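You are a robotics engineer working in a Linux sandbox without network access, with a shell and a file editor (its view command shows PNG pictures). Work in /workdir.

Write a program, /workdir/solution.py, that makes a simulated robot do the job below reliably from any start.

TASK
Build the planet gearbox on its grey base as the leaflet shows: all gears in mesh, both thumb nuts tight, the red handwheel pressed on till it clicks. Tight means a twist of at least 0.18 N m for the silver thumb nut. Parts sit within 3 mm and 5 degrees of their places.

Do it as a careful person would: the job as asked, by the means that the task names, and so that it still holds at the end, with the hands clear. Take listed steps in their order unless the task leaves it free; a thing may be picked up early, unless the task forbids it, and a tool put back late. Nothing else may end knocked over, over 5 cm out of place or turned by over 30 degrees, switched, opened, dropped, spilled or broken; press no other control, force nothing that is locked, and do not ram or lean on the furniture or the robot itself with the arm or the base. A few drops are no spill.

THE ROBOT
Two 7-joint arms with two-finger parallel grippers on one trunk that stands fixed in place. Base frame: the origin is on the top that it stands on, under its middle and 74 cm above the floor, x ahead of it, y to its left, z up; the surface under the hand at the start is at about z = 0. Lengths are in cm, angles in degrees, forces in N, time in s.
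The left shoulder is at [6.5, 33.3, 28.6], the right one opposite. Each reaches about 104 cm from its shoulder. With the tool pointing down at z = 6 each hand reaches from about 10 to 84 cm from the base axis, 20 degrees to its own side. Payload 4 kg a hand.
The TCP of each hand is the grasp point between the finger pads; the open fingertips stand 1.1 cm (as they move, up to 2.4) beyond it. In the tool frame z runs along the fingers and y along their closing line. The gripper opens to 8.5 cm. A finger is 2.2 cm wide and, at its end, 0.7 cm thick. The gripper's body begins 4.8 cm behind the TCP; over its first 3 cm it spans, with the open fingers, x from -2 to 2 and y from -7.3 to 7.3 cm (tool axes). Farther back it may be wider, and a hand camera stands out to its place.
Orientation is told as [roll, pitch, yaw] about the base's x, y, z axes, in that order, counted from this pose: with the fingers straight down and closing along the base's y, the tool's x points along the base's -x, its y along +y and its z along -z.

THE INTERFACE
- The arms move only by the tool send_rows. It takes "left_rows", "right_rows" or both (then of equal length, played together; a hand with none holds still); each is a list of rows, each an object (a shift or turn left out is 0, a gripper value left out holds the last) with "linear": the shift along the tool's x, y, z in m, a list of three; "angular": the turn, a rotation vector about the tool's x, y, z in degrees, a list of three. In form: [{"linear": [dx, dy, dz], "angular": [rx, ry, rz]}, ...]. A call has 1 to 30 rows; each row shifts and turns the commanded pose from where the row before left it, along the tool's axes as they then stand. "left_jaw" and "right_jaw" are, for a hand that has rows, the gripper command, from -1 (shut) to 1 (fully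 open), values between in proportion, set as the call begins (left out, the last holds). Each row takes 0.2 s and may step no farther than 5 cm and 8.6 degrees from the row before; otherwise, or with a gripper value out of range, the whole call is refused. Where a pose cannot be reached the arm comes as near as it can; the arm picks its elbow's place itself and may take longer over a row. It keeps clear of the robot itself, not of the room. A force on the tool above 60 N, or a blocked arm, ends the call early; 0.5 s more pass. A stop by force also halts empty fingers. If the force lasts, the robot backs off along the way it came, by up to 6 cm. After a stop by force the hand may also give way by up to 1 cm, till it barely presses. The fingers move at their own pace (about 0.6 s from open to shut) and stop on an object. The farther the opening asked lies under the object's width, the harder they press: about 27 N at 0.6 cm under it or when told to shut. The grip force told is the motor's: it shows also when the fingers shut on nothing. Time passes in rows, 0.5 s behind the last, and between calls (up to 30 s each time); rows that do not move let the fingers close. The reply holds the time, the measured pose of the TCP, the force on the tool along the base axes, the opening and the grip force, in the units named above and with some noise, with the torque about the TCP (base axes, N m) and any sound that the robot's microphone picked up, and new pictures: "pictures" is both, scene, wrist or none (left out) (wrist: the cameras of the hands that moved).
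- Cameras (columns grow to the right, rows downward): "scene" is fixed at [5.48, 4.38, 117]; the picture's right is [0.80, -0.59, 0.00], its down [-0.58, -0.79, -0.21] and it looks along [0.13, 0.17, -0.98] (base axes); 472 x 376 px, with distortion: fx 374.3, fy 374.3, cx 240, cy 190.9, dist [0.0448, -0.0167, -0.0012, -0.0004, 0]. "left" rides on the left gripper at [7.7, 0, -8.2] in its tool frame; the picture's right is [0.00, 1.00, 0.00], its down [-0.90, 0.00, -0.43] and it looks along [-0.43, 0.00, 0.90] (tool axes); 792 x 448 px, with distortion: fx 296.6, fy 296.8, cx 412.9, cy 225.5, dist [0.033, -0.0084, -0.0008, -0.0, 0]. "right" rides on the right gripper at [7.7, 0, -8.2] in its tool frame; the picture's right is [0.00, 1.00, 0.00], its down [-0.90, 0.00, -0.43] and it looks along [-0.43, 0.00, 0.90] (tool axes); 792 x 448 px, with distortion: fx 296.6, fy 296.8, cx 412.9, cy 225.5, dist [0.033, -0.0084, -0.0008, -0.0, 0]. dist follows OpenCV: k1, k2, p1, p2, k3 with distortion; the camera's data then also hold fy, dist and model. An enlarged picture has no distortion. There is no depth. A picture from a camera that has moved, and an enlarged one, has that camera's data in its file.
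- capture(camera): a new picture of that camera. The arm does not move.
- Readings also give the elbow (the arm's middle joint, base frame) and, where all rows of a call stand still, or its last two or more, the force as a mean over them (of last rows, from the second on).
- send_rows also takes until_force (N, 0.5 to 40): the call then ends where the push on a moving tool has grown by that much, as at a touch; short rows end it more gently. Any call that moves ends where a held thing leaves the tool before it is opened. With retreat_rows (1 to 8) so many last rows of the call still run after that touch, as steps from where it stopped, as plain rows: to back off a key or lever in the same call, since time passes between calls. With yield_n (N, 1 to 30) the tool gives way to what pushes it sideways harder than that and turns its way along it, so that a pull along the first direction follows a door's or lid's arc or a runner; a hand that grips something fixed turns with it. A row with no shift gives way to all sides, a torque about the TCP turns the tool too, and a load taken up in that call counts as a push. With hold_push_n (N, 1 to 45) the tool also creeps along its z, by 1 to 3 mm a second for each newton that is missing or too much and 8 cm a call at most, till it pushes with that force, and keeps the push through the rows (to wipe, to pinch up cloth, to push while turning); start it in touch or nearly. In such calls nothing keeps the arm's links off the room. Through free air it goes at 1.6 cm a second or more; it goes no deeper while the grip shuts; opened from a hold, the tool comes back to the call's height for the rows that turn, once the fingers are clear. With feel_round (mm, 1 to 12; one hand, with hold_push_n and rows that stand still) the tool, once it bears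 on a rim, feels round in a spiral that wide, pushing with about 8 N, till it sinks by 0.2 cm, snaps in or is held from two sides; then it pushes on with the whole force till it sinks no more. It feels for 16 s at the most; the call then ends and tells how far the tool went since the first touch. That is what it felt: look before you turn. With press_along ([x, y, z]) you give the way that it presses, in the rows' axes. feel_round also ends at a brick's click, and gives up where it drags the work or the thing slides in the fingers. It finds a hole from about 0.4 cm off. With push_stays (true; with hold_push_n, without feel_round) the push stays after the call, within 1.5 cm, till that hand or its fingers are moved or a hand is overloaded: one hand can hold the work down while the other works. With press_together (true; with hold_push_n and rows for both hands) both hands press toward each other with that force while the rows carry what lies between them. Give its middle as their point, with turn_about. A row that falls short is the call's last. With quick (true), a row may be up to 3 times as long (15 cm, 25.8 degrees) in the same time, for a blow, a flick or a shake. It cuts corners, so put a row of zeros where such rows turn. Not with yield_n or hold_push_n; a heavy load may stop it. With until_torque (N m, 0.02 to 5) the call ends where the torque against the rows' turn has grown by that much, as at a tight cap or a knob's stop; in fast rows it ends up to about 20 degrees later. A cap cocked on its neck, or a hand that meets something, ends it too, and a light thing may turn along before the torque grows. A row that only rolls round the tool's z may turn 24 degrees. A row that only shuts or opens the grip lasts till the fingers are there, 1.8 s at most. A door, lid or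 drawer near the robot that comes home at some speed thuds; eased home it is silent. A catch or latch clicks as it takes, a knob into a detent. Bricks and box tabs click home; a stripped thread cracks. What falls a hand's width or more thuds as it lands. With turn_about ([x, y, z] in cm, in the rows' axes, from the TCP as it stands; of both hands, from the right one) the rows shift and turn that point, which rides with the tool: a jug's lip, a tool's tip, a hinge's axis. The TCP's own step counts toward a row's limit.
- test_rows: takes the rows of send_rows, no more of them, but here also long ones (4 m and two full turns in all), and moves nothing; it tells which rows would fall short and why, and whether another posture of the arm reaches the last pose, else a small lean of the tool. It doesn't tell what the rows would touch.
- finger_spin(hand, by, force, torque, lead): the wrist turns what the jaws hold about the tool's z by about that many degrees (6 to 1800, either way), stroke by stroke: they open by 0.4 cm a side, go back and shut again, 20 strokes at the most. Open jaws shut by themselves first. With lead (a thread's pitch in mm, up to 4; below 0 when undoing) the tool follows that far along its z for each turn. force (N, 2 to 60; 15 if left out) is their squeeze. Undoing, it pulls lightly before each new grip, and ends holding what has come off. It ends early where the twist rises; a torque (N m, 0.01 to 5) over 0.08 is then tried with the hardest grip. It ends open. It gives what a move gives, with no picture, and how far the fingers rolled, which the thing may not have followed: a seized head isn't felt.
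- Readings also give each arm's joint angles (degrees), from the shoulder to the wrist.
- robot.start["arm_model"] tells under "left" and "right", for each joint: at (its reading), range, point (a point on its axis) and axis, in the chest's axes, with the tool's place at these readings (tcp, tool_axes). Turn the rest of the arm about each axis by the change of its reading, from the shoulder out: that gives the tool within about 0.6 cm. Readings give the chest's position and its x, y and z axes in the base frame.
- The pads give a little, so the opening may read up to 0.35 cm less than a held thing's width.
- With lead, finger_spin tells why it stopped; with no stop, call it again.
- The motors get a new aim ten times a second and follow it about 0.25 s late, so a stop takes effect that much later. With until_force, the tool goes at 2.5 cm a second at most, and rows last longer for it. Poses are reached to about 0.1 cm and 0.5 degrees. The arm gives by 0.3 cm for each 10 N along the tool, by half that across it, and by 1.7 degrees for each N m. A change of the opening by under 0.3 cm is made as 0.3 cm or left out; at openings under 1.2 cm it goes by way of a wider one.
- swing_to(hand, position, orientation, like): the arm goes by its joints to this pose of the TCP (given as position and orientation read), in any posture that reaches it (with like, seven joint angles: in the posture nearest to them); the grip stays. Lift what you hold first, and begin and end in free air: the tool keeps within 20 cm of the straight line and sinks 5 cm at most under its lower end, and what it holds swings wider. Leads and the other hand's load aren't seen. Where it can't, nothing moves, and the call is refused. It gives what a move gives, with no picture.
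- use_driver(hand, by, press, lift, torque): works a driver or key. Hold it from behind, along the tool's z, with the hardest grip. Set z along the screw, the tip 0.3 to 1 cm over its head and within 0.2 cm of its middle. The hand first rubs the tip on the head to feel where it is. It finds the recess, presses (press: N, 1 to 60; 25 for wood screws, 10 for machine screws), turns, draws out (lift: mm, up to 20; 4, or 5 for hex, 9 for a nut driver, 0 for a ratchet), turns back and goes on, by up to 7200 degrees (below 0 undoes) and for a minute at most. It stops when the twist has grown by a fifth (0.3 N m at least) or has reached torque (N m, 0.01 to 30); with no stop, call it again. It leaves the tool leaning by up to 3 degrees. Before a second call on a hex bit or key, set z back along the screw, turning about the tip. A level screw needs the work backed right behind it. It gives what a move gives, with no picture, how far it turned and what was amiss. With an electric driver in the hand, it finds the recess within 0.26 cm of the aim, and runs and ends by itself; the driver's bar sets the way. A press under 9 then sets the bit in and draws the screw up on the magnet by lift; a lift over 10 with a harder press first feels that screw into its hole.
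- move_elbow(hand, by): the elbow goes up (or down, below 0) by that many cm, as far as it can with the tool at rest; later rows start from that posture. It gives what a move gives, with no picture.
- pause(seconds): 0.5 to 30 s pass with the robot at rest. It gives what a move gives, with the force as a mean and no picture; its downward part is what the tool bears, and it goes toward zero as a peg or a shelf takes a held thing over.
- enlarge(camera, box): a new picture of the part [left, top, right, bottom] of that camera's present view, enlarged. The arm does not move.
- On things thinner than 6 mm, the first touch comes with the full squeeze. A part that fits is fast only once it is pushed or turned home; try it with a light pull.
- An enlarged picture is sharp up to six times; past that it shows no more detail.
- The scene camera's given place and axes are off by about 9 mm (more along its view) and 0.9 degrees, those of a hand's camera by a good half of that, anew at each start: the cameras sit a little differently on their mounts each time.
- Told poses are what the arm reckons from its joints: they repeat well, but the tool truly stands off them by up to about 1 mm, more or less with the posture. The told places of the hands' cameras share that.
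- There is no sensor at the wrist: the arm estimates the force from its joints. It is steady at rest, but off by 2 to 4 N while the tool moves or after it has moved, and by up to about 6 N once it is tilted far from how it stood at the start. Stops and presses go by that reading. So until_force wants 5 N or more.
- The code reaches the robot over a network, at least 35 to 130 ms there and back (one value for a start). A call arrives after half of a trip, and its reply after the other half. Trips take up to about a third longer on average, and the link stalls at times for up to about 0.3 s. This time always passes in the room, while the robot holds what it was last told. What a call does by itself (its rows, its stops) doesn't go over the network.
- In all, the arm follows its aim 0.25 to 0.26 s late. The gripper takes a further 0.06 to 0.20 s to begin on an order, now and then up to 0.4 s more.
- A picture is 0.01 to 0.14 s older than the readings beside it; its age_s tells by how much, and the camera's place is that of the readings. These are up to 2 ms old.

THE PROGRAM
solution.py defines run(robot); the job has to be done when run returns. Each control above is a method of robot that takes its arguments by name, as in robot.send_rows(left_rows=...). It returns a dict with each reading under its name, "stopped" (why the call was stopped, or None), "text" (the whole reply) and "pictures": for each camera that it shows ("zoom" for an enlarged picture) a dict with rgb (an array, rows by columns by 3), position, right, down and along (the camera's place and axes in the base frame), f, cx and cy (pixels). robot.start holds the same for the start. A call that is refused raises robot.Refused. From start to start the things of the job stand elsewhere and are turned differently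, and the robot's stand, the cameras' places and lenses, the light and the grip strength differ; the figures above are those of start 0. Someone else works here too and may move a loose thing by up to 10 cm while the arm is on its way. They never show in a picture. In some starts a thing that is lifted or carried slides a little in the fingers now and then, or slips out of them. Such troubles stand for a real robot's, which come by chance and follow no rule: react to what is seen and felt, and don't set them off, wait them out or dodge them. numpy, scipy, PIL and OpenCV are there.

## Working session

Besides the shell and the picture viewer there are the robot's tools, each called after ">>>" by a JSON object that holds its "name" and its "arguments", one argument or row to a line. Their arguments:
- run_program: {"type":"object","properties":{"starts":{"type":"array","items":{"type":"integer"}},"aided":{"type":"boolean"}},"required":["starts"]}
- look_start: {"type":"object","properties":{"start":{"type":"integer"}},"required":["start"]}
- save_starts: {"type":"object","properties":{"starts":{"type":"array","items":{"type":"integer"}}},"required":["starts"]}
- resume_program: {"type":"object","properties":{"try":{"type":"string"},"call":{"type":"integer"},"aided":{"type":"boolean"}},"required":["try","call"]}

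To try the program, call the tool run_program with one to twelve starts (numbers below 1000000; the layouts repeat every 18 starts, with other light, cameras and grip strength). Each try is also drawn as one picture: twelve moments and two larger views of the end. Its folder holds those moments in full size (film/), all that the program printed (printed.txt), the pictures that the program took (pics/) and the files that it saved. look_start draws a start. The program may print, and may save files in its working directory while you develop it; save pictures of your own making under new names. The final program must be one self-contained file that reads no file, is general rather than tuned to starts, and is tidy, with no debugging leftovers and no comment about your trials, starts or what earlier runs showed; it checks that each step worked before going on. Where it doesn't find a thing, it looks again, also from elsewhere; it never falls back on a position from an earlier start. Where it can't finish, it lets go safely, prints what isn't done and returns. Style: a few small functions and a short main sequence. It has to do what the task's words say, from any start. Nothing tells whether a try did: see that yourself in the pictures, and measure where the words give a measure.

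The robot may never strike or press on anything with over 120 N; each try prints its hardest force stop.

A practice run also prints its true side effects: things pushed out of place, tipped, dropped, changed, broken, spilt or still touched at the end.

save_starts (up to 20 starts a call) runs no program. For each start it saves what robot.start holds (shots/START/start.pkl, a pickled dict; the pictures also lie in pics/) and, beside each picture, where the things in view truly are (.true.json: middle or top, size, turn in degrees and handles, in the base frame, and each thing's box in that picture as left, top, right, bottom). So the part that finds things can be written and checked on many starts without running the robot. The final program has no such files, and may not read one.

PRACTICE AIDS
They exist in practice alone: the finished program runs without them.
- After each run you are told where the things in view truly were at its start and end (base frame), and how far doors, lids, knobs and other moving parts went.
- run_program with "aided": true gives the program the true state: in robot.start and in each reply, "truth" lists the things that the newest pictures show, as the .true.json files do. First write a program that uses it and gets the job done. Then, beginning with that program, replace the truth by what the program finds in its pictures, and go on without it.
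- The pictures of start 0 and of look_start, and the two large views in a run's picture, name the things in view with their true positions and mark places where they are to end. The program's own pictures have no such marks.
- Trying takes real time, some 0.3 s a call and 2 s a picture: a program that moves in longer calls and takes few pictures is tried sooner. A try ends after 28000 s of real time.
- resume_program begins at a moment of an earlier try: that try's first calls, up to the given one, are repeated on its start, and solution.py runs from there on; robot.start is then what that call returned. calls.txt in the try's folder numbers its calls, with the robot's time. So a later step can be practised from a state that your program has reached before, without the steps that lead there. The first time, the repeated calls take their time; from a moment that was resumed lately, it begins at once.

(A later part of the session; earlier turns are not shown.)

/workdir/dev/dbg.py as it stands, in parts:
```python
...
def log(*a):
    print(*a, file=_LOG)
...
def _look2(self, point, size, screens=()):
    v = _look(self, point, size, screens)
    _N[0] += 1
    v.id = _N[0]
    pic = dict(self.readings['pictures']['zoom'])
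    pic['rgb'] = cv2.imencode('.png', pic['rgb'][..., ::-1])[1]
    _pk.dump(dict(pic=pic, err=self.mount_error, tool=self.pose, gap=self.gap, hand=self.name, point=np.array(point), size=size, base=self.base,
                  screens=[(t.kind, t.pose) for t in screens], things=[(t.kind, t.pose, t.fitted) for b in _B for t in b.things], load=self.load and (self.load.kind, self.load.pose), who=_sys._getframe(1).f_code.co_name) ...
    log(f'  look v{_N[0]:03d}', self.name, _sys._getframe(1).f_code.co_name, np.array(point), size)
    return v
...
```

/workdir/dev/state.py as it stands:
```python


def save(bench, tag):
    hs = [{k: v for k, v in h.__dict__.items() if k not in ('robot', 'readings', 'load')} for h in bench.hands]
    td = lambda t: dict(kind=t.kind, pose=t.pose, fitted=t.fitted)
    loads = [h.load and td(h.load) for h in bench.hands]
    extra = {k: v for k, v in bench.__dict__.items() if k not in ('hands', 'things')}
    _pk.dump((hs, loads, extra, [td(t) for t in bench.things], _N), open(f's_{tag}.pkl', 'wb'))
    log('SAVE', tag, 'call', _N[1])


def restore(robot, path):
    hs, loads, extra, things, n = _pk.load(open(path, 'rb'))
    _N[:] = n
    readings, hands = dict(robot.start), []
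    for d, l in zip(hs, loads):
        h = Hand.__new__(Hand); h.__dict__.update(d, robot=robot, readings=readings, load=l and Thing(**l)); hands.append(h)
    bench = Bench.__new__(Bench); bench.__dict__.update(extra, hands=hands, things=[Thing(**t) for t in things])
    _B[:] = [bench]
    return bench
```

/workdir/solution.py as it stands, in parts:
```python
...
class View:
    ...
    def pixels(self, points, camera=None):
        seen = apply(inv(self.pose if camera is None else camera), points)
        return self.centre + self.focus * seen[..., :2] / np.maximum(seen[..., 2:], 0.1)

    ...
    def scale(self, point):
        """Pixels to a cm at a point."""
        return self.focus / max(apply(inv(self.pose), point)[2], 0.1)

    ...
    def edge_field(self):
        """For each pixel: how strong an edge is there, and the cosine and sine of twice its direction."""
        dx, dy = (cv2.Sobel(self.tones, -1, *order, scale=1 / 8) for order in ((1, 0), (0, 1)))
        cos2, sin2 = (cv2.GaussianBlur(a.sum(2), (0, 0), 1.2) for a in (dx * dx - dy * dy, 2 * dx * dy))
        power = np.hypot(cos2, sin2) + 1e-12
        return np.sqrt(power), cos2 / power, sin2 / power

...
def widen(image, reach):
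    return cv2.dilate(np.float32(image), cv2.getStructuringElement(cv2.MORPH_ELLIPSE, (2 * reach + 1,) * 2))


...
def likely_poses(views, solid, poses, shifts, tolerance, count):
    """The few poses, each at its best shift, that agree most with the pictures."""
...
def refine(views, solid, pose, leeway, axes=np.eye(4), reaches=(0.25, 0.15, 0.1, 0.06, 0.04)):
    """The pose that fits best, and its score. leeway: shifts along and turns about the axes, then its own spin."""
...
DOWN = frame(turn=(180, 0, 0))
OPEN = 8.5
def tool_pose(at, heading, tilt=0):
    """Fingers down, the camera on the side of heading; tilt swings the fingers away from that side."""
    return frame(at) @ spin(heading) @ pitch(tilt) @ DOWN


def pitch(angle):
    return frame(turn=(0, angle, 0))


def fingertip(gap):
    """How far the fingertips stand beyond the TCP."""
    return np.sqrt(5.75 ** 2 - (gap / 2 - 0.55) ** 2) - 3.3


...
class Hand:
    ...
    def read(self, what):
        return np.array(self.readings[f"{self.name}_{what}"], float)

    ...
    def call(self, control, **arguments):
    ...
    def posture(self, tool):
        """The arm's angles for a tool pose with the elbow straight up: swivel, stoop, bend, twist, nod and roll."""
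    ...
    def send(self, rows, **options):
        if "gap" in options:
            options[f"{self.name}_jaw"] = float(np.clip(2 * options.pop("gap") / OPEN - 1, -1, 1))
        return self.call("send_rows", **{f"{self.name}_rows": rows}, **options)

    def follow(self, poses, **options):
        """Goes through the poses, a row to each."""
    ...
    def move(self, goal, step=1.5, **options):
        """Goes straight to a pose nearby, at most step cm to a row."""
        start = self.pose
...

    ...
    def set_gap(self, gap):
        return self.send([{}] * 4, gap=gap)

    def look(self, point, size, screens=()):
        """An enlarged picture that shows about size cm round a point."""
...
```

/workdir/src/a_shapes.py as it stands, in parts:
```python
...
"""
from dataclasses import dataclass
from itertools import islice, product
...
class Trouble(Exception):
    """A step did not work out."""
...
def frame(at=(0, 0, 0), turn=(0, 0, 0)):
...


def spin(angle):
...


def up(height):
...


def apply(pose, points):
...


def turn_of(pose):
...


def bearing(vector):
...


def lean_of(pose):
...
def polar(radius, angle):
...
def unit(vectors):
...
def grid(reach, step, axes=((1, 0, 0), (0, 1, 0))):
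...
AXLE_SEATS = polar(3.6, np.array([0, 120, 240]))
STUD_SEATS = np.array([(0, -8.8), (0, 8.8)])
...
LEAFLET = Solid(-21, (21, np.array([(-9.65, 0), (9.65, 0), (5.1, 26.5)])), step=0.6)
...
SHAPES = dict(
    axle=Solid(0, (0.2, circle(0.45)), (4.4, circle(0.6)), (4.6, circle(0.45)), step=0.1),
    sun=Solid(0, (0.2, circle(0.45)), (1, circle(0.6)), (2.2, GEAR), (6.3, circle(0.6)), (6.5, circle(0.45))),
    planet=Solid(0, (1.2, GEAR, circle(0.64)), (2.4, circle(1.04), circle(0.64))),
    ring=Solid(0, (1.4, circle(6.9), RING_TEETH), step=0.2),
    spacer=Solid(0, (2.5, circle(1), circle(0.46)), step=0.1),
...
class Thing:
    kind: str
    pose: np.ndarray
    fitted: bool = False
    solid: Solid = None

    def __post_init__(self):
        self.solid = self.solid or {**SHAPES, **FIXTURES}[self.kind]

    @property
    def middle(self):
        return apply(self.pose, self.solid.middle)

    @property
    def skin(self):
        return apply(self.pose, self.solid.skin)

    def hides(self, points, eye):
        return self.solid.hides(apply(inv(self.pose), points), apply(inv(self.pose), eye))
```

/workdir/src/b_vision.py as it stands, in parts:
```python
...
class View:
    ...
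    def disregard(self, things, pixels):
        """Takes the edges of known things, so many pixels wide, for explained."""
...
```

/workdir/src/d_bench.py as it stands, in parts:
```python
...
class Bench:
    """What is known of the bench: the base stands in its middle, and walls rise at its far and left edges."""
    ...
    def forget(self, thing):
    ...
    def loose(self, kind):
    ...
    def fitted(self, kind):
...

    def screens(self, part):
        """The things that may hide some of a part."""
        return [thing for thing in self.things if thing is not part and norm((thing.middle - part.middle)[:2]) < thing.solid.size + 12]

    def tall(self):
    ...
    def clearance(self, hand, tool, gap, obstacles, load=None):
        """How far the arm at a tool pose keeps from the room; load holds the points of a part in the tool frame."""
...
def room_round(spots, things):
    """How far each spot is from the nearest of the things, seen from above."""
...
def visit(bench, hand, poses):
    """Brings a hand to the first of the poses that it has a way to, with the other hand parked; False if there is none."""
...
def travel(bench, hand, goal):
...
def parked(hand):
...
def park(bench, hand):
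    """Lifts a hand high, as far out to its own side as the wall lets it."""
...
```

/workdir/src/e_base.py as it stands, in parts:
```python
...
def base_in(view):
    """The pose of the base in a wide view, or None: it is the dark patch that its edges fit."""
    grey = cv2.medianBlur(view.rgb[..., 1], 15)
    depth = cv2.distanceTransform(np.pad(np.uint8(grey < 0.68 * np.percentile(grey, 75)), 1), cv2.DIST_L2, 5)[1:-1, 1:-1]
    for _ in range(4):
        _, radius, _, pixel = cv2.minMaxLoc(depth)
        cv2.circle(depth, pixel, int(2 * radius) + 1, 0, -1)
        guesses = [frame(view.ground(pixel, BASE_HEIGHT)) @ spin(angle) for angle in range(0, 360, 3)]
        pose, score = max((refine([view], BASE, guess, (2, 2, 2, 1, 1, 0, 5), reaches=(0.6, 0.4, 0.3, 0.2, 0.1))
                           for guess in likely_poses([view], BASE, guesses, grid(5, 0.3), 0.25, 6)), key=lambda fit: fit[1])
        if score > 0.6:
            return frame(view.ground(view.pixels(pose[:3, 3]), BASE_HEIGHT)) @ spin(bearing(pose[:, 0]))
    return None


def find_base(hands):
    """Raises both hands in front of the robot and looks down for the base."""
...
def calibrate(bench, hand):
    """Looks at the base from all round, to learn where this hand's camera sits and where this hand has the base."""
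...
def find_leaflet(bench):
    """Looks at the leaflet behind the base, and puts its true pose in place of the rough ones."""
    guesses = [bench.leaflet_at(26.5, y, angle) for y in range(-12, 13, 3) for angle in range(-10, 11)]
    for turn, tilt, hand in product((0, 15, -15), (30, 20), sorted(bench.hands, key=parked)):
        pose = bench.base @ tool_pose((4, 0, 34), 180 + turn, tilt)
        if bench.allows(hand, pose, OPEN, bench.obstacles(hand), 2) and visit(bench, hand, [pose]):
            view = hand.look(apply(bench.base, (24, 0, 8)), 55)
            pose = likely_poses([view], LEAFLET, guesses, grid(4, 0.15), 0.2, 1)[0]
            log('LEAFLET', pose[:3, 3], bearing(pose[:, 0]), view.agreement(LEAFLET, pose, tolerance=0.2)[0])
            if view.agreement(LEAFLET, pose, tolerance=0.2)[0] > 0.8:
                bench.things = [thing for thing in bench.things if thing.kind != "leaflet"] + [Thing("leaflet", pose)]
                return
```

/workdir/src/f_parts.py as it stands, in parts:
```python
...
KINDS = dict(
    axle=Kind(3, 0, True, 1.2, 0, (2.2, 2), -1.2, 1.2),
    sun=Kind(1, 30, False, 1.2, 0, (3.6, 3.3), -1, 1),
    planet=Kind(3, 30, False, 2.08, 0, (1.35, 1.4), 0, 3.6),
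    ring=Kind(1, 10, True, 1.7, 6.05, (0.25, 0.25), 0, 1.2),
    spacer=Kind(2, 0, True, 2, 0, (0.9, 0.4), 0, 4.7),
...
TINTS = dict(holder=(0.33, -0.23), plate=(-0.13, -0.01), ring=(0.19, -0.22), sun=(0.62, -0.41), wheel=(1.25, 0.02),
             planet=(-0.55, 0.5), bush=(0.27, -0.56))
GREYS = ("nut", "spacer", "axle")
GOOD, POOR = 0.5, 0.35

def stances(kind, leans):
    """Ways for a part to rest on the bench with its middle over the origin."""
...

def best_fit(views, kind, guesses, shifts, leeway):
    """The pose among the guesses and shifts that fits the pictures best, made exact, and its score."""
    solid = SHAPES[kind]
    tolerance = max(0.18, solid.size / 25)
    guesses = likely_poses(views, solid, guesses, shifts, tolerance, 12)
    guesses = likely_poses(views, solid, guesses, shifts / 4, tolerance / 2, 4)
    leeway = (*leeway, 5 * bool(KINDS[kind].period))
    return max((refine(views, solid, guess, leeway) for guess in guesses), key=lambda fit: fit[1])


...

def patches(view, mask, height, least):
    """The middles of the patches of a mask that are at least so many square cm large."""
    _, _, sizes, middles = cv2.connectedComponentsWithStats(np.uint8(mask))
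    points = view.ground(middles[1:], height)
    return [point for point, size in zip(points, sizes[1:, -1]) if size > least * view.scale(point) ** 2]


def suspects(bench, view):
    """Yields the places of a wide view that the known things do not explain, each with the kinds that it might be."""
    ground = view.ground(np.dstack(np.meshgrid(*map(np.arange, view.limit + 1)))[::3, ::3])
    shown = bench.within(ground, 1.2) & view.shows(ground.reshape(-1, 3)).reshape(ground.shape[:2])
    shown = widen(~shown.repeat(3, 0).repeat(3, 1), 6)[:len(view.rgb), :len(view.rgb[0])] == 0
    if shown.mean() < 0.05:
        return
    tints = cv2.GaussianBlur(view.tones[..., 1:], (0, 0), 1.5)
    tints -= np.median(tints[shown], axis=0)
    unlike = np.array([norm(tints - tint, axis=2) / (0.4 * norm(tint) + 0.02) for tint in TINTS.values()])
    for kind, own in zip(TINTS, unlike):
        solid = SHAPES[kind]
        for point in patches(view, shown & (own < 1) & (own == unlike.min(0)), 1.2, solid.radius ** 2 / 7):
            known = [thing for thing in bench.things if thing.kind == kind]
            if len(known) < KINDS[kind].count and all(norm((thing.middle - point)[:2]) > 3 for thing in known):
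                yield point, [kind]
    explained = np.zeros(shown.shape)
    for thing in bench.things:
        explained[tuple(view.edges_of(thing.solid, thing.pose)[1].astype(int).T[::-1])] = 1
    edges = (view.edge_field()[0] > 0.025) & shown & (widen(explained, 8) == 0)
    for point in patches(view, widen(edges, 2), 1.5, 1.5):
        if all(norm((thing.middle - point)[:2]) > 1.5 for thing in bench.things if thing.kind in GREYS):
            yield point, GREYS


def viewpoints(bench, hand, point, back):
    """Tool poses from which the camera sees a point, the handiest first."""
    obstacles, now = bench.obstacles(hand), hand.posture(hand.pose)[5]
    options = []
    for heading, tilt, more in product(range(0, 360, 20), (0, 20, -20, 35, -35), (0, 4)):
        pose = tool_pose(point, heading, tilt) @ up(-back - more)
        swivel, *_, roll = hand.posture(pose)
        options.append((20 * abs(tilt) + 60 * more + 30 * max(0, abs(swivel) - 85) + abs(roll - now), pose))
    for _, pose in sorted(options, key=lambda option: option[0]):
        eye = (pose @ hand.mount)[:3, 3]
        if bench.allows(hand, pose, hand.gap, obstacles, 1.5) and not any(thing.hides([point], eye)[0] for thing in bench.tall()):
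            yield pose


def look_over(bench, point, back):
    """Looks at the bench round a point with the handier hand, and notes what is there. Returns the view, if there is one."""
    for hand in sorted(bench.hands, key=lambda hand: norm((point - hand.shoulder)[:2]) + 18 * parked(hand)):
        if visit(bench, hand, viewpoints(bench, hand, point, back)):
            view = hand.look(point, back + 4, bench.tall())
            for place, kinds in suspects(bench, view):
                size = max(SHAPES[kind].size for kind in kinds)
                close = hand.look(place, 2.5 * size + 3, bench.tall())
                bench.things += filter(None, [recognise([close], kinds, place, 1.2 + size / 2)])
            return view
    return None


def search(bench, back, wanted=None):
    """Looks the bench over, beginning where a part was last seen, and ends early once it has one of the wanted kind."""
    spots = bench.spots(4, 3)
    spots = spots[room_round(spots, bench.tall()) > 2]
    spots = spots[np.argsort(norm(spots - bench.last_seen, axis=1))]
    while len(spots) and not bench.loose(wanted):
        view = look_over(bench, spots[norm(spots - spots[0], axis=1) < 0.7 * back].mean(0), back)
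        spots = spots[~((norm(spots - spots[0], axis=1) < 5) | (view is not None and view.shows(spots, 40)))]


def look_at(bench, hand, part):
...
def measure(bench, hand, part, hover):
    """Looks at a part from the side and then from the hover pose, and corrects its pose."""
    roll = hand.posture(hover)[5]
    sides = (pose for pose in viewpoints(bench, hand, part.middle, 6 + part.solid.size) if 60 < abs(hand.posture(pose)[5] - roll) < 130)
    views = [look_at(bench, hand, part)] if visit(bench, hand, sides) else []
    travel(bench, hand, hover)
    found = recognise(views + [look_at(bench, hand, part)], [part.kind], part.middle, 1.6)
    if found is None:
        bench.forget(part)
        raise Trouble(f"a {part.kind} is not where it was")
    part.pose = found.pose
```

```bash
cd /workdir && python3 - <<'EOF'
s=open('src/e_base.py').read()
i=s.index('            pose = likely_poses([view], LEAFLET'); j=s.index('                bench.things = [thing for')
s=s[:i]+'''            guess = likely_poses([view], LEAFLET, guesses, grid(4, 0.15), 0.2, 1)[0]
            pose, score = refine([view], LEAFLET, guess, (1, 1, 0, 0, 0, 1, 0), reaches=(0.3, 0.3))
            log('LEAFLET', pose[:3, 3], bearing(pose[:, 0]), score)
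            if score > 0.7:
'''+s[j:]
s=s.replace('if score > 0.6:','if score > 0.7:')
open('src/e_base.py','w').write(s)

s=open('src/a_shapes.py').read()
s=s.replace('''    fitted: bool = False
''','''    fitted: bool = False
    score: float = 1.0
''')
open('src/a_shapes.py','w').write(s)

s=open('src/d_bench.py').read()
s=s.replace('''    def screens(self, part):''','''    def lacks(self, kind):
        """Whether a part of this kind is still missing, or has not been made out for sure."""
        return sum(thing.kind == kind and thing.score > SURE for thing in self.things) < KINDS[kind].count

    def note(self, thing):
        """Adds a thing that was seen; where that makes too many of its kind, the least sure one goes."""
        self.things = [other for other in self.things if other not in self.loose(thing.kind) or norm(other.middle - thing.middle) > 1.5]
        self.things.append(thing)
        if len(self.loose(thing.kind) + self.fitted(thing.kind)) > KINDS[thing.kind].count:
            self.things.remove(min(self.loose(thing.kind), key=lambda other: other.score))

    def screens(self, part):''')
open('src/d_bench.py','w').write(s)

s=open('src/f_parts.py').read()
s=s.replace('GOOD, POOR = 0.5, 0.35','SURE = 0.78')
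i=s.index('def best_fit'); j=s.index('def patches')
s=s[:i]+'''def best_fit(views, kind, guesses, reach, leeway):
    """The pose within reach of the guesses that fits the pictures best, and its score."""
    solid = SHAPES[kind]
    tolerance = max(0.18, solid.size / 25)
    guesses = likely_poses(views[-1:], solid, guesses, grid(reach, reach / 18), tolerance, 12)
    if len(views) > 1:
        sight = unit(apply(guesses[0], solid.middle) - views[-1].pose[:3, 3])
        guesses = likely_poses(views, solid, guesses, grid(4 * leeway[2], 0.1, [sight]), tolerance, 12)
    guesses = likely_poses(views, solid, guesses, grid(reach / 4, reach / 40), tolerance / 2, 4)
    return max((refine(views, solid, guess, (*leeway, 5 * bool(KINDS[kind].period))) for guess in guesses), key=lambda fit: fit[1])


def recognise(bench, views, kinds, point, reach):
    """What the pictures most likely show about a point: a part that stands on the bench, or else one that leans, lies or has fallen on the base."""
    def resting(kind, leans, floors, leeway):
        solid, pixel = SHAPES[kind], views[-1].pixels(point)
        steepest = 0 if solid.size > 5 else 90 if KINDS[kind].two_way else 180
        guesses = [frame((*views[-1].ground(pixel, floor + apply(pose, solid.middle)[2])[:2], floor)) @ pose
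                   for floor in floors for pose in stances(kind, [lean for lean in leans if lean <= steepest])]
        pose, score = best_fit(views, kind, guesses, reach, leeway)
        return Thing(kind, pose, score=score)

    standing = max((resting(kind, (0, 180), [0], (0.5, 0.5, 0.05, 0.03, 0.03, 0)) for kind in kinds), key=lambda thing: thing.score)
    if standing.score > 0.86:
        return standing
    floors = (0, 1.6, 3.4, 5.2) if norm((point - bench.base[:3, 3])[:2]) < 13 else [0]
    other = max((resting(kind, (0, 20, 38, 55, 72, 90, 108, 130, 155, 180), floors, (0.5, 0.5, 0.5, 8, 8, 8)) for kind in kinds),
                key=lambda thing: thing.score)
    log('  stances', standing.kind, round(float(standing.score), 2), other.kind, round(lean_of(other.pose)), round(float(other.score), 2))
    return other if other.score > standing.score + 0.1 else standing


'''+s[j:]
i=s.index('    for kind, own in zip(TINTS'); j=s.index('def viewpoints')
s=s[:i]+'''    for kind, own in zip(TINTS, unlike):
        for point in patches(view, shown & (own < 1) & (own == unlike.min(0)), 1.2, SHAPES[kind].radius ** 2 / 7):
            if bench.lacks(kind) and is_new(point, [kind], 3):
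                yield point, [kind]
    view.disregard([thing for thing in bench.things if thing.score > SURE], 8)
    for point in patches(view, widen(shown & (view.edge_field()[0] > 0.025), 2), 1.5, 1.5):
        if any(map(bench.lacks, GREYS)) and is_new(point, GREYS, 1.5):
            yield point, list(filter(bench.lacks, GREYS))


'''+s[j:]
s=s.replace('''    ground = view.ground(np.dstack(''','''    def is_new(point, kinds, apart):
        return all(norm((thing.middle - point)[:2]) > apart for thing in bench.things if thing.kind in kinds and thing.score > SURE)

    ground = view.ground(np.dstack(''')
i=s.index('                close = hand.look'); j=s.index('            return view\n')
s=s[:i]+'''                close = hand.look(place, 2.5 * size + 3, bench.tall())
                close.disregard([thing for thing in bench.things if thing.score > SURE], int(0.2 * close.scale(place)))
                thing = recognise(bench, [close], kinds, place, 1.2 + size / 2)
                log('SEEN', thing.kind, thing.middle, round(lean_of(thing.pose)), round(float(thing.score), 2))
                if thing.score > (0.68 if thing.kind in GREYS else 0.55):
                    bench.note(thing)
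'''+s[j:]
s=s.replace('''def search(bench, back, wanted=None):
    """Looks the bench over, beginning where a part was last seen, and ends early once it has one of the wanted kind."""''','''def search(bench, kinds, back):
    """Looks the bench over from back cm away, beginning where a part was last seen, until no part of these kinds is missing."""''')
s=s.replace('while len(spots) and not bench.loose(wanted):','while len(spots) and any(map(bench.lacks, kinds)):')
i=s.index('    found = recognise(views + ')
s=s[:i]+'''    found = recognise(bench, views + [look_at(bench, hand, part)], [part.kind], part.middle, 1.6)
    log('MEASURE', part.kind, found.middle, round(lean_of(found.pose), 1), round(float(found.score), 2), 'moved', found.middle - part.middle, len(views))
    if found.score < 0.6:
        bench.forget(part)
        raise Trouble(f"a {part.kind} is not where it was")
    part.pose, part.score = found.pose, 1
'''
open('src/f_parts.py','w').write(s)
EOF
cat > src/g_grip.py <<'EOF'


# ---------------------------------------------------------------- gripping

SLIGHT_TILTS = (0, 12, -12, 24, -24)
ALL_TILTS = (*SLIGHT_TILTS, 36, -36, 48, -48, 57, -57, 66, -66)


@dataclass
class Plan:
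    hand: Hand
    tool: np.ndarray
    gap: float
    cost: float
    direct: bool = False


def grips(part, side, tilt):
    """Tool poses all round a part that grip it, with the fingertips just off what it rests on."""
    kind, slant = KINDS[part.kind], abs(np.sin(np.radians(tilt)))
    tip, floor = fingertip(kind.width), max(0, part.skin[:, 2].min())
    corners = list(product((-1.1, 1.1), (-kind.width / 2 - 0.8, kind.width / 2 + 0.8), [tip]))
    grip = tool_pose((kind.aside, 0, kind.tips[abs(tilt) > 30] + 1.3 * slant), side, tilt) @ up(0.45 * slant - tip)
    for turn in [0] if kind.period == 360 else bearing(part.pose[2]) + np.arange(0, 360, 15):
        tool = part.pose @ spin(turn) @ grip
        lift = floor + 0.2 - apply(tool, corners)[:, 2].min()
        if lift < 0.62:
            yield up(max(lift, 0)) @ tool


def strain(bench, hand, tool, gap, obstacles):
    """How awkward it is to bring the hand down to a tool pose; infinite if it cannot be done."""
    slack, room = min(hand.slack(up(height) @ tool) for height in (0, 6)), 1.2
    for height in (0, 1.5, 3, 6):
        if slack > 1 and room > 0.12:
            room = min(room, bench.clearance(hand, up(height) @ tool, gap, obstacles))
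    if slack <= 1 or room <= 0.12:
        return np.inf
    return 10 / room + 40 / min(slack, 12) + lean_of(tool @ DOWN) / 2 + abs(hand.posture(tool)[[1, 5]]).sum() / 100


def best_goal(bench, hand, load, goals, but=()):
    """The cost of the best of the goal poses for a part whose pose is given in the tool frame, and that goal."""
    obstacles, gap = bench.obstacles(hand, but), min(KINDS[load.kind].width + 0.8, OPEN)
    costs = [strain(bench, hand, goal @ inv(load.pose), gap, obstacles) for goal in goals]
    return min(costs), goals[np.argmin(costs)]


def plan_grip(bench, part, goals, hands, tilts):
    """The best way to grip a part so that it can be put down in one of the goal poses, or None."""
    kind, plans = KINDS[part.kind], []
    for tilt in tilts:
        for hand, side in product(hands, (90, -90) if kind.aside else [0]):
            obstacles = bench.obstacles(hand, but=[part])
            options = [Plan(hand, tool, gap, strain(bench, hand, tool, gap, obstacles) + extra) for tool in grips(part, side, tilt)
                       for gap, extra in ((min(kind.width + 1.6, OPEN), 0), (kind.width + 0.7, 8))]
            for plan in sorted((option for option in options if option.cost < np.inf), key=lambda option: option.cost)[:1]:
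                plan.cost += 3 * parked(hand) + best_goal(bench, hand, Thing(part.kind, inv(plan.tool) @ part.pose), goals, [part])[0]
                plans.append(plan)
        if any(plan.cost < 35 + abs(tilt) for plan in plans):
            break
    return min((plan for plan in plans if plan.cost < np.inf), key=lambda plan: plan.cost, default=None)


def free_places(bench, part):
    """Upright poses for a part in a few roomy places that are nearby and in easy reach."""
    spots = bench.spots(4, 10)
    room = room_round(spots, [thing for thing in bench.things if thing is not part]) - part.solid.radius
    awkward = sum(abs(norm((spots - hand.shoulder)[:, :2], axis=1) - 48) > 19 for hand in bench.hands)
    cost = norm(spots - part.middle, axis=1) / 12 + 3 * awkward - np.minimum(room, 7) + 100 * (room < 2.5)
    return [frame(spot) @ spin(turn) for spot in spots[np.argsort(cost)[:4]] for turn in range(0, 360, 20)]


def choose_grip(bench, part, goals, hands):
    """A grip that brings a part straight to its seat, or else one that stands it up in a free place, or None."""
    plan = lean_of(part.pose) < 8 and plan_grip(bench, part, goals, hands, SLIGHT_TILTS)
    if plan:
        return replace(plan, direct=True)
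    plan = plan_grip(bench, part, free_places(bench, part), hands, ALL_TILTS)
    if plan is None and KINDS[part.kind].two_way and lean_of(part.pose) > 45:
        part.pose = part.pose @ up(part.solid.levels[-1]) @ DOWN
        plan = plan_grip(bench, part, free_places(bench, part), hands, ALL_TILTS)
    return plan


def holds(hand, kind):
    return -0.45 < hand.gap - KINDS[kind].width < 0.3


def check_load(hand):
    """Looks how the part sits in the fingers. Its distance from the camera is left as it is, unless it has slid."""
    load = hand.load
    if not holds(hand, load.kind):
        raise Trouble(f"the {load.kind} has slipped")
    view = hand.look(apply(hand.pose, load.middle), 2 * load.solid.size + 2)
    tool, large, turn = hand.pose, load.solid.size > 5, 3 * bool(KINDS[load.kind].period)
    held = tool @ load.pose
    pose, score = refine([view], load.solid, held, (0.1 * large, 0.1, 0.1, large, large, 0, turn), tool)
    log('LOAD', load.kind, (inv(tool) @ pose)[:3, 3], 'change', (inv(tool) @ pose - load.pose)[:3, 3], turn_of(inv(held) @ pose), round(float(score), 2))
    if score < 0.8 or norm((pose - held)[:3, 3]) > 0.25:
        pivot = tool @ up(fingertip(hand.gap) - 0.6)
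        guesses = [pivot @ pitch(angle) @ inv(pivot) @ held for angle in range(-40, 41, 4)]
        guesses = likely_poses([view], load.solid, guesses, grid(1.2, 0.06, tool[:3, [1, 2]].T), 0.1, 4)
        slid, better = max((refine([view], load.solid, guess, (0.1, 0.1, 0.3, 0.5 * large, 3, 0, turn), tool) for guess in [pose] + guesses),
                           key=lambda fit: fit[1])
        log('SLID?', 'change', (inv(tool) @ slid - load.pose)[:3, 3], turn_of(inv(tool) @ slid @ inv(load.pose)), round(float(better), 2))
        if better > max(score + 0.1, 0.55):
            pose, score = slid, better
    if score > 0.45:
        load.pose = inv(tool) @ pose


def above(part, plan):
    """The plan's tool pose, raised till the fingertips are clear of the part."""
    return up(part.skin[:, 2].max() + 1.8 - apply(plan.tool, (0, 0, fingertip(plan.gap)))[2]) @ plan.tool


def pick(bench, part, plan):
    hand = plan.hand
    hand.set_gap(plan.gap)
    travel(bench, hand, above(part, plan))
    bench.forget(part)
    for height, step in ((0.6, 0.5), (0, 0.3)):
        if hand.move(up(height) @ plan.tool, step=step, until_force=10)["stopped"]:
            raise Trouble(f"the fingers met something at the {part.kind}")
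    held = inv(hand.pose) @ part.pose
    hand.set_gap(0)
    if not holds(hand, part.kind):
        hand.set_gap(plan.gap)
        raise Trouble(f"the fingers did not get the {part.kind}")
    hand.load = Thing(part.kind, held)
    hand.move(up(2) @ hand.pose, step=0.7)
    check_load(hand)


def fetch(bench, kind, goals, attempt):
    """Picks up a part of the kind. Returns the hand, and whether it holds the part so that it can go to its seat."""
    search(bench, [kind], 28 - 4 * (attempt % 3))
    for part in sorted(bench.loose(kind), key=lambda thing: norm(thing.middle - goals[0][:3, 3])):
        plan = choose_grip(bench, part, goals, bench.hands)
        if plan:
            plan.hand.set_gap(plan.gap)
            measure(bench, plan.hand, part, above(part, plan))
            plan = choose_grip(bench, part, goals, [plan.hand])
        if plan:
            log('PLAN', kind, plan.hand.name, plan.hand.posture(plan.tool), round(lean_of(plan.tool @ DOWN)), round(plan.gap, 1), round(plan.cost), plan.direct)
            pick(bench, part, plan)
            return plan.hand, plan.direct
    raise Trouble(f"no {kind} is to be found where it can be gripped")


def let_go(bench, hand):
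    load, hand.load = hand.load, None
    bench.last_seen = apply(hand.pose, load.middle)
    hand.set_gap(min(KINDS[load.kind].width + 0.8, OPEN))
    hand.move(up(5) @ hand.pose, step=0.8)


def set_aside(bench, hand):
    """Stands the held part up in a free place."""
    load = hand.load
    cost, goal = best_goal(bench, hand, load, free_places(bench, Thing(load.kind, hand.pose @ load.pose)))
    log('ASIDE', load.kind, goal[:3, 3], round(cost, 1), hand.posture(goal @ inv(load.pose)))
    if cost == np.inf:
        raise Trouble(f"there is no place to put the {load.kind} down")
    travel(bench, hand, up(2) @ goal @ inv(load.pose))
    if holds(hand, load.kind):
        check_load(hand)
    hand.move(up(0.8) @ goal @ inv(load.pose), step=0.4, until_force=8)
    hand.move(up(-0.3) @ goal @ inv(load.pose), step=0.12, until_force=5)
    let_go(bench, hand)
    bench.note(Thing(load.kind, goal))


def empty_hands(bench):
    """Puts down what a hand still holds, or notes where it was lost."""
    for hand in bench.hands:
        if hand.load and hand.gap > 0.5:
            set_aside(bench, hand)
        elif hand.load:
            let_go(bench, hand)
EOF
cat > src/h_fit.py <<'EOF'


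# ---------------------------------------------------------------- fitting

ATTEMPTS = 10
NUT_DOWN, LEAD, TWIST = 3.4, 1.25, 0.35


def mesh_turn(bench, kind):
    """The turn at which a gear's teeth fall between those of the gears that are there."""
    suns, planets = ([bearing((inv(bench.base) @ gear.pose)[:, 0]) for gear in bench.fitted(name)] for name in ("sun", "planet"))
    if kind == "planet":
        return 15 - suns[0]
    return bearing(polar(1, 12 * np.array(planets)).sum(0)) / 36 if kind == "ring" else 0


def seats(bench, base, kind, place):
    """All the poses that put a part in its place on the base."""
    turns = mesh_turn(bench, kind) + np.arange(0, 360, KINDS[kind].period or 15)
    return [base @ frame((*place, KINDS[kind].level)) @ spin(turn) for turn in turns]


def hover(bench, hand, goals):
    """Brings the held part just over its seat, and returns the seat."""
    load, entry = hand.load, KINDS[hand.load.kind].entry
    for _ in range(3):
        cost, goal = best_goal(bench, hand, load, goals)
        tool = goal @ inv(load.pose)
        if cost == np.inf or lean_of(tool @ DOWN) > 36:
            raise Trouble(f"the {load.kind} sits too badly in the fingers")
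        travel(bench, hand, up(entry + 2) @ tool)
        check_load(hand)
        if norm((goal @ inv(load.pose) - tool)[:3, 3]) < 0.6:
            break
    for height in (0.9, 0.5, 0.25):
        hand.move(up(entry + height) @ goal @ inv(load.pose), step=0.4, until_force=10)
    log('   off', (hand.pose @ load.pose - goal)[:3, 3], turn_of(inv(goal) @ hand.pose @ load.pose))
    return goal


def press(hand, force, **options):
    """Pushes the held part straight down."""
    return hand.send([{}] * 8, hold_push_n=force, press_along=(-hand.pose[2, :3]).tolist(), **options)


def wiggle(hand):
    """Turns the held part to and fro about its axis under a light push."""
    part, held = hand.pose @ hand.load.pose, hand.load.pose
    turns = np.sin(np.radians(np.arange(18, 361, 18))) * 25 / hand.load.solid.radius
    hand.follow([part @ spin(turn) @ inv(held) for turn in turns], hold_push_n=6, press_along=(-hand.pose[2, :3]).tolist())


def sink(hand, goal):
    """Lowers the held part into its seat, feeling for the way where it catches; tells whether it got there."""
    def height():
        if not holds(hand, hand.load.kind):
            raise Trouble(f"the {hand.load.kind} has slipped")
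        log('   height', (hand.pose @ hand.load.pose - goal)[:3, 3], turn_of(inv(goal) @ hand.pose @ hand.load.pose))
        return (hand.pose @ hand.load.pose - goal)[2, 3]

    hand.move(up(-0.25) @ goal @ inv(hand.load.pose), step=0.15, until_force=6)
    for way in ("press", "press", "feel", "press", "wiggle", "press"):
        if height() < (0.15 if way == "press" else 0.35):
            return True
        if way == "wiggle":
            wiggle(hand)
        else:
            press(hand, 8, **{"feel_round": 3} if way == "feel" else {})
    return height() < 0.35


def put(bench, hand, goals):
    """Puts the held part in its seat and lets go; the handwheel is pressed till it clicks."""
    kind = hand.load.kind
    for _ in range(2):
        goal = hover(bench, hand, goals)
        hand.heard = ""
        if sink(hand, goal):
            for force in (20, 28, 36) if kind == "wheel" else ():
                if not clicked(hand):
                    press(hand, force)
            if kind != "wheel" or clicked(hand):
                return let_go(bench, hand)
        hand.move(up(KINDS[kind].entry + 1.5) @ goal @ inv(hand.load.pose), step=0.5, until_force=20)
    raise Trouble(f"the {kind} does not go into its seat")


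def clicked(hand):
    return "snap" in hand.heard or "click" in hand.heard


def seen_at(bench, hand, kind, seat):
    """The part that the hand's camera sees in a seat, or None."""
    part = Thing(kind, seat, fitted=True)
    screens = [thing for thing in bench.screens(part) if thing.kind != kind or norm(thing.middle - part.middle) > 1]
    view = hand.look(part.middle, 2 * part.solid.size + 3, screens)
    period = KINDS[kind].period % 360
    guess = likely_poses([view], part.solid, [seat @ spin(turn) for turn in np.arange(0, period or 1, 2)], grid(0.1, 0.05), 0.08, 1)[0]
    sight = spin(bearing(view.pose[:3, 3] - part.middle))
    part.pose, score = refine([view], part.solid, guess, (0, 0.1, 0.3, 0.3, 0.3, 0, 3 * bool(KINDS[kind].period)), sight)
    log('SEAT', kind, (part.pose - seat)[:3, 3], turn_of(inv(seat) @ part.pose), round(float(score), 2))
    return part if score > 0.55 and norm((part.pose - seat)[:3, 3]) < 0.35 else None


def inspect(bench, kind, place, level):
    """Looks, from up to three sides, whether a part sits in its place; notes it there if so."""
    hand = min(bench.hands, key=parked)
    seat = hand.base @ frame((*place, level))
    for attempt in range(3):
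        roll = hand.posture(hand.pose)[5]
        sides = (pose for pose in viewpoints(bench, hand, seat[:3, 3], 13) if abs(hand.posture(pose)[5] - roll) > 70)
        near = attempt == 0 and norm((hand.pose - seat)[:3, 3]) < 15
        part = (near or visit(bench, hand, sides)) and seen_at(bench, hand, kind, seat)
        if part:
            part.pose = bench.base @ frame((*place, level)) @ spin(bearing((inv(seat) @ part.pose)[:, 0]))
            bench.things = [thing for thing in bench.things if thing.kind != kind or norm(thing.middle - part.middle) > 1] + [part]
            return True
    return False


def install(bench, kind, place=(0, 0)):
    """Fetches a part and puts it in its place, again and again until it is seen there."""
    for attempt in range(ATTEMPTS):
        try:
            empty_hands(bench)
            goals = seats(bench, bench.base, kind, place)
            if attempt and norm((bench.last_seen - goals[0][:3, 3])[:2]) < 2 and inspect(bench, kind, place, KINDS[kind].level):
                return
            hand, direct = fetch(bench, kind, goals, attempt)
            if direct:
                put(bench, hand, seats(bench, hand.base, kind, place))
        except Trouble as trouble:
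            log('TROUBLE', trouble)
            back_off(bench)
    raise Trouble(f"a {kind} could not be fitted")


def back_off(bench):
    for hand in bench.hands:
        if not parked(hand):
            hand.move(up(4) @ hand.pose, step=0.8, until_force=20)


def read_teeth(bench):
    """Looks again how the gears that are in place stand turned."""
    for gear in bench.fitted("sun") + bench.fitted("planet"):
        inspect(bench, gear.kind, apply(inv(bench.base), gear.pose[:3, 3])[:2], KINDS[gear.kind].level)


def turn_nut(bench, place, by):
    """Spins the nut on a stud with the fingers, and returns why that stopped, if it did."""
    gap = KINDS["nut"].width + 1.2
    at = (*place, NUT_DOWN + 0.9 + fingertip(gap))
    plans = [Plan(hand, tool, gap, strain(bench, hand, tool, gap, bench.obstacles(hand, bench.fitted("nut"))) + 10 * parked(hand))
             for hand in bench.hands for tool in [hand.base @ tool_pose(at, heading) for heading in range(0, 360, 30)]]
    plan = min(plans, key=lambda plan: plan.cost)
    hand = plan.hand
    hand.set_gap(gap)
    travel(bench, hand, up(4) @ plan.tool)
    for height in (2, 0.5, 0):
        if hand.move(up(height) @ plan.tool, step=0.5, until_force=10)["stopped"]:
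            raise Trouble("the fingers met something at the nut")
    reply = hand.call("finger_spin", hand=hand.name, by=by, lead=float(np.sign(by) * LEAD), torque=TWIST)
    hand.set_gap(gap)
    hand.move(up(4) @ hand.pose, step=0.8)
    hand.move(up(5) @ plan.tool)
    hand.call("move_elbow", hand=hand.name, by=20)
    return reply["stopped"] or ""


def tighten(bench, place):
    """Screws a nut down until the twist tells that it is tight, and looks that it is down on the plate."""
    for _ in range(8):
        try:
            why = turn_nut(bench, place, 1800)
            if "torque asked for" in why or "too hard" in why:
                if inspect(bench, "nut", place, NUT_DOWN):
                    return
                turn_nut(bench, place, -400)
        except Trouble as trouble:
            log('TROUBLE', trouble)
            back_off(bench)
    raise Trouble("a nut could not be tightened")
EOF
cat > src/i_main.py <<'EOF'


# ---------------------------------------------------------------- the job

def survey(robot):
    """Finds the base, the leaflet and the parts."""
    readings = dict(robot.start)
    hands = [Hand(robot, name, readings) for name in ("left", "right")]
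    bench = Bench(hands, find_base(hands))
    for hand in hands[::-1]:
        calibrate(bench, hand)
    find_leaflet(bench)
    bench.last_seen = apply(bench.base, (0, 200, 0))
    search(bench, KINDS, 28)
    return bench


def fit_gear(bench, kind, place=(0, 0)):
    read_teeth(bench)
    install(bench, kind, place)


STEPS = [*[("axle", install, "axle", place) for place in AXLE_SEATS],
         ("sun gear", install, "sun"),
         *[("planet gear", fit_gear, "planet", place) for place in AXLE_SEATS],
         ("ring gear", fit_gear, "ring"),
         *[("spacer", install, "spacer", place) for place in STUD_SEATS],
         ("bridge plate", install, "plate"),
         ("collar bush", install, "bush"),
         *[step for place in STUD_SEATS for step in (("thumb nut", install, "nut", place), ("tightening it", tighten, place))],
         ("handwheel", install, "wheel")]


def stand_clear(bench):
    """Puts down what is still held and lifts both hands away."""
    for _ in range(3):
        try:
            empty_hands(bench)
            for hand in bench.hands:
                if not parked(hand):
                    park(bench, hand)
            return
        except Trouble:
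            back_off(bench)


def run(robot):
    bench, steps = None, list(STEPS)
    try:
        bench = survey(robot)
        while steps:
            _, step, *details = steps[0]
            step(bench, *details)
            steps.pop(0)
        print("The gearbox is built.")
    except Trouble as trouble:
        print(f"Stopped: {trouble}. Not done: {', '.join(name for name, *_ in steps)}.")
    if bench:
        stand_clear(bench)
EOF
sed -i 's/^from dataclasses import dataclass/from dataclasses import dataclass, replace/' src/a_shapes.py
cat > dev/main.py <<'EOF'


RESUME = None
_survey = survey
def _wrap(k, name, step, *details):
    def f(bench, *d):
        log('=====', k, name, 'cpu', round(_tm.process_time()), 'wall', round(_tm.time() - _T0))
        step(bench, *d)
        save(bench, str(k))
    return (name, f, *details)
_T0 = _tm.time()
STEPS = [_wrap(k, *s) for k, s in enumerate(STEPS)]
def survey(robot):
    if RESUME:
        tag = RESUME.split('s_')[-1][:-4]
        if tag.isdigit(): del STEPS_LEFT[:int(tag) + 1]
        return restore(robot, RESUME)
    bench = _survey(robot)
    for h in bench.hands: log('CAL', h.base[:3, 3], turn_of(h.base), h.mount_error[:3, 3], turn_of(h.mount_error))
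    log('COUNT', {k: len(bench.loose(k)) for k in KINDS if len(bench.loose(k)) != KINDS[k].count}, 'odd', [(t.kind, t.middle.round(1).tolist(), round(lean_of(t.pose)), round(float(t.score), 2)) for t in bench.things if t.kind in KINDS and (lean_of(t.pose) > 1 or t.score < SURE)])
    save(bench, 'scan')
    return bench
EOF
python3 - <<'EOF'
s=open('/workdir/dev/main.py').read()
s=s.replace('''        tag = RESUME.split('s_')[-1][:-4]
        if tag.isdigit(): del STEPS_LEFT[:int(tag) + 1]
''','')
s+='''#TAIL
if RESUME and RESUME.split('s_')[-1][:-4].isdigit(): STEPS = STEPS[int(RESUME.split('s_')[-1][:-4]) + 1:]
'''
open('/workdir/dev/main.py','w').write(s)
s=open('/workdir/dev/state.py').read()
s=s.replace('fitted=t.fitted)','fitted=t.fitted, score=t.score)')
open('/workdir/dev/state.py','w').write(s)
s=open('/workdir/dev/dbg.py').read()
s=s.replace('(t.kind, t.pose, t.fitted) for','(t.kind, t.pose, t.fitted, t.score) for')
open('/workdir/dev/dbg.py','w').write(s)
EOF
cat > mkd.sh <<'EOF'
#!/bin/bash
# development build; optional: a saved state to resume from, and extra files
cd /workdir; r=$1; shift
./mk.sh dev/dbg.py dev/state.py dev/main.py "$@"
[ -n "$r" ] && sed -i "s#^RESUME = None#RESUME = '/workdir/runs/$r'#" solution.py
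true
EOF
chmod +x mkd.sh; ./mkd.sh
```

```text
1430 solution.py
```

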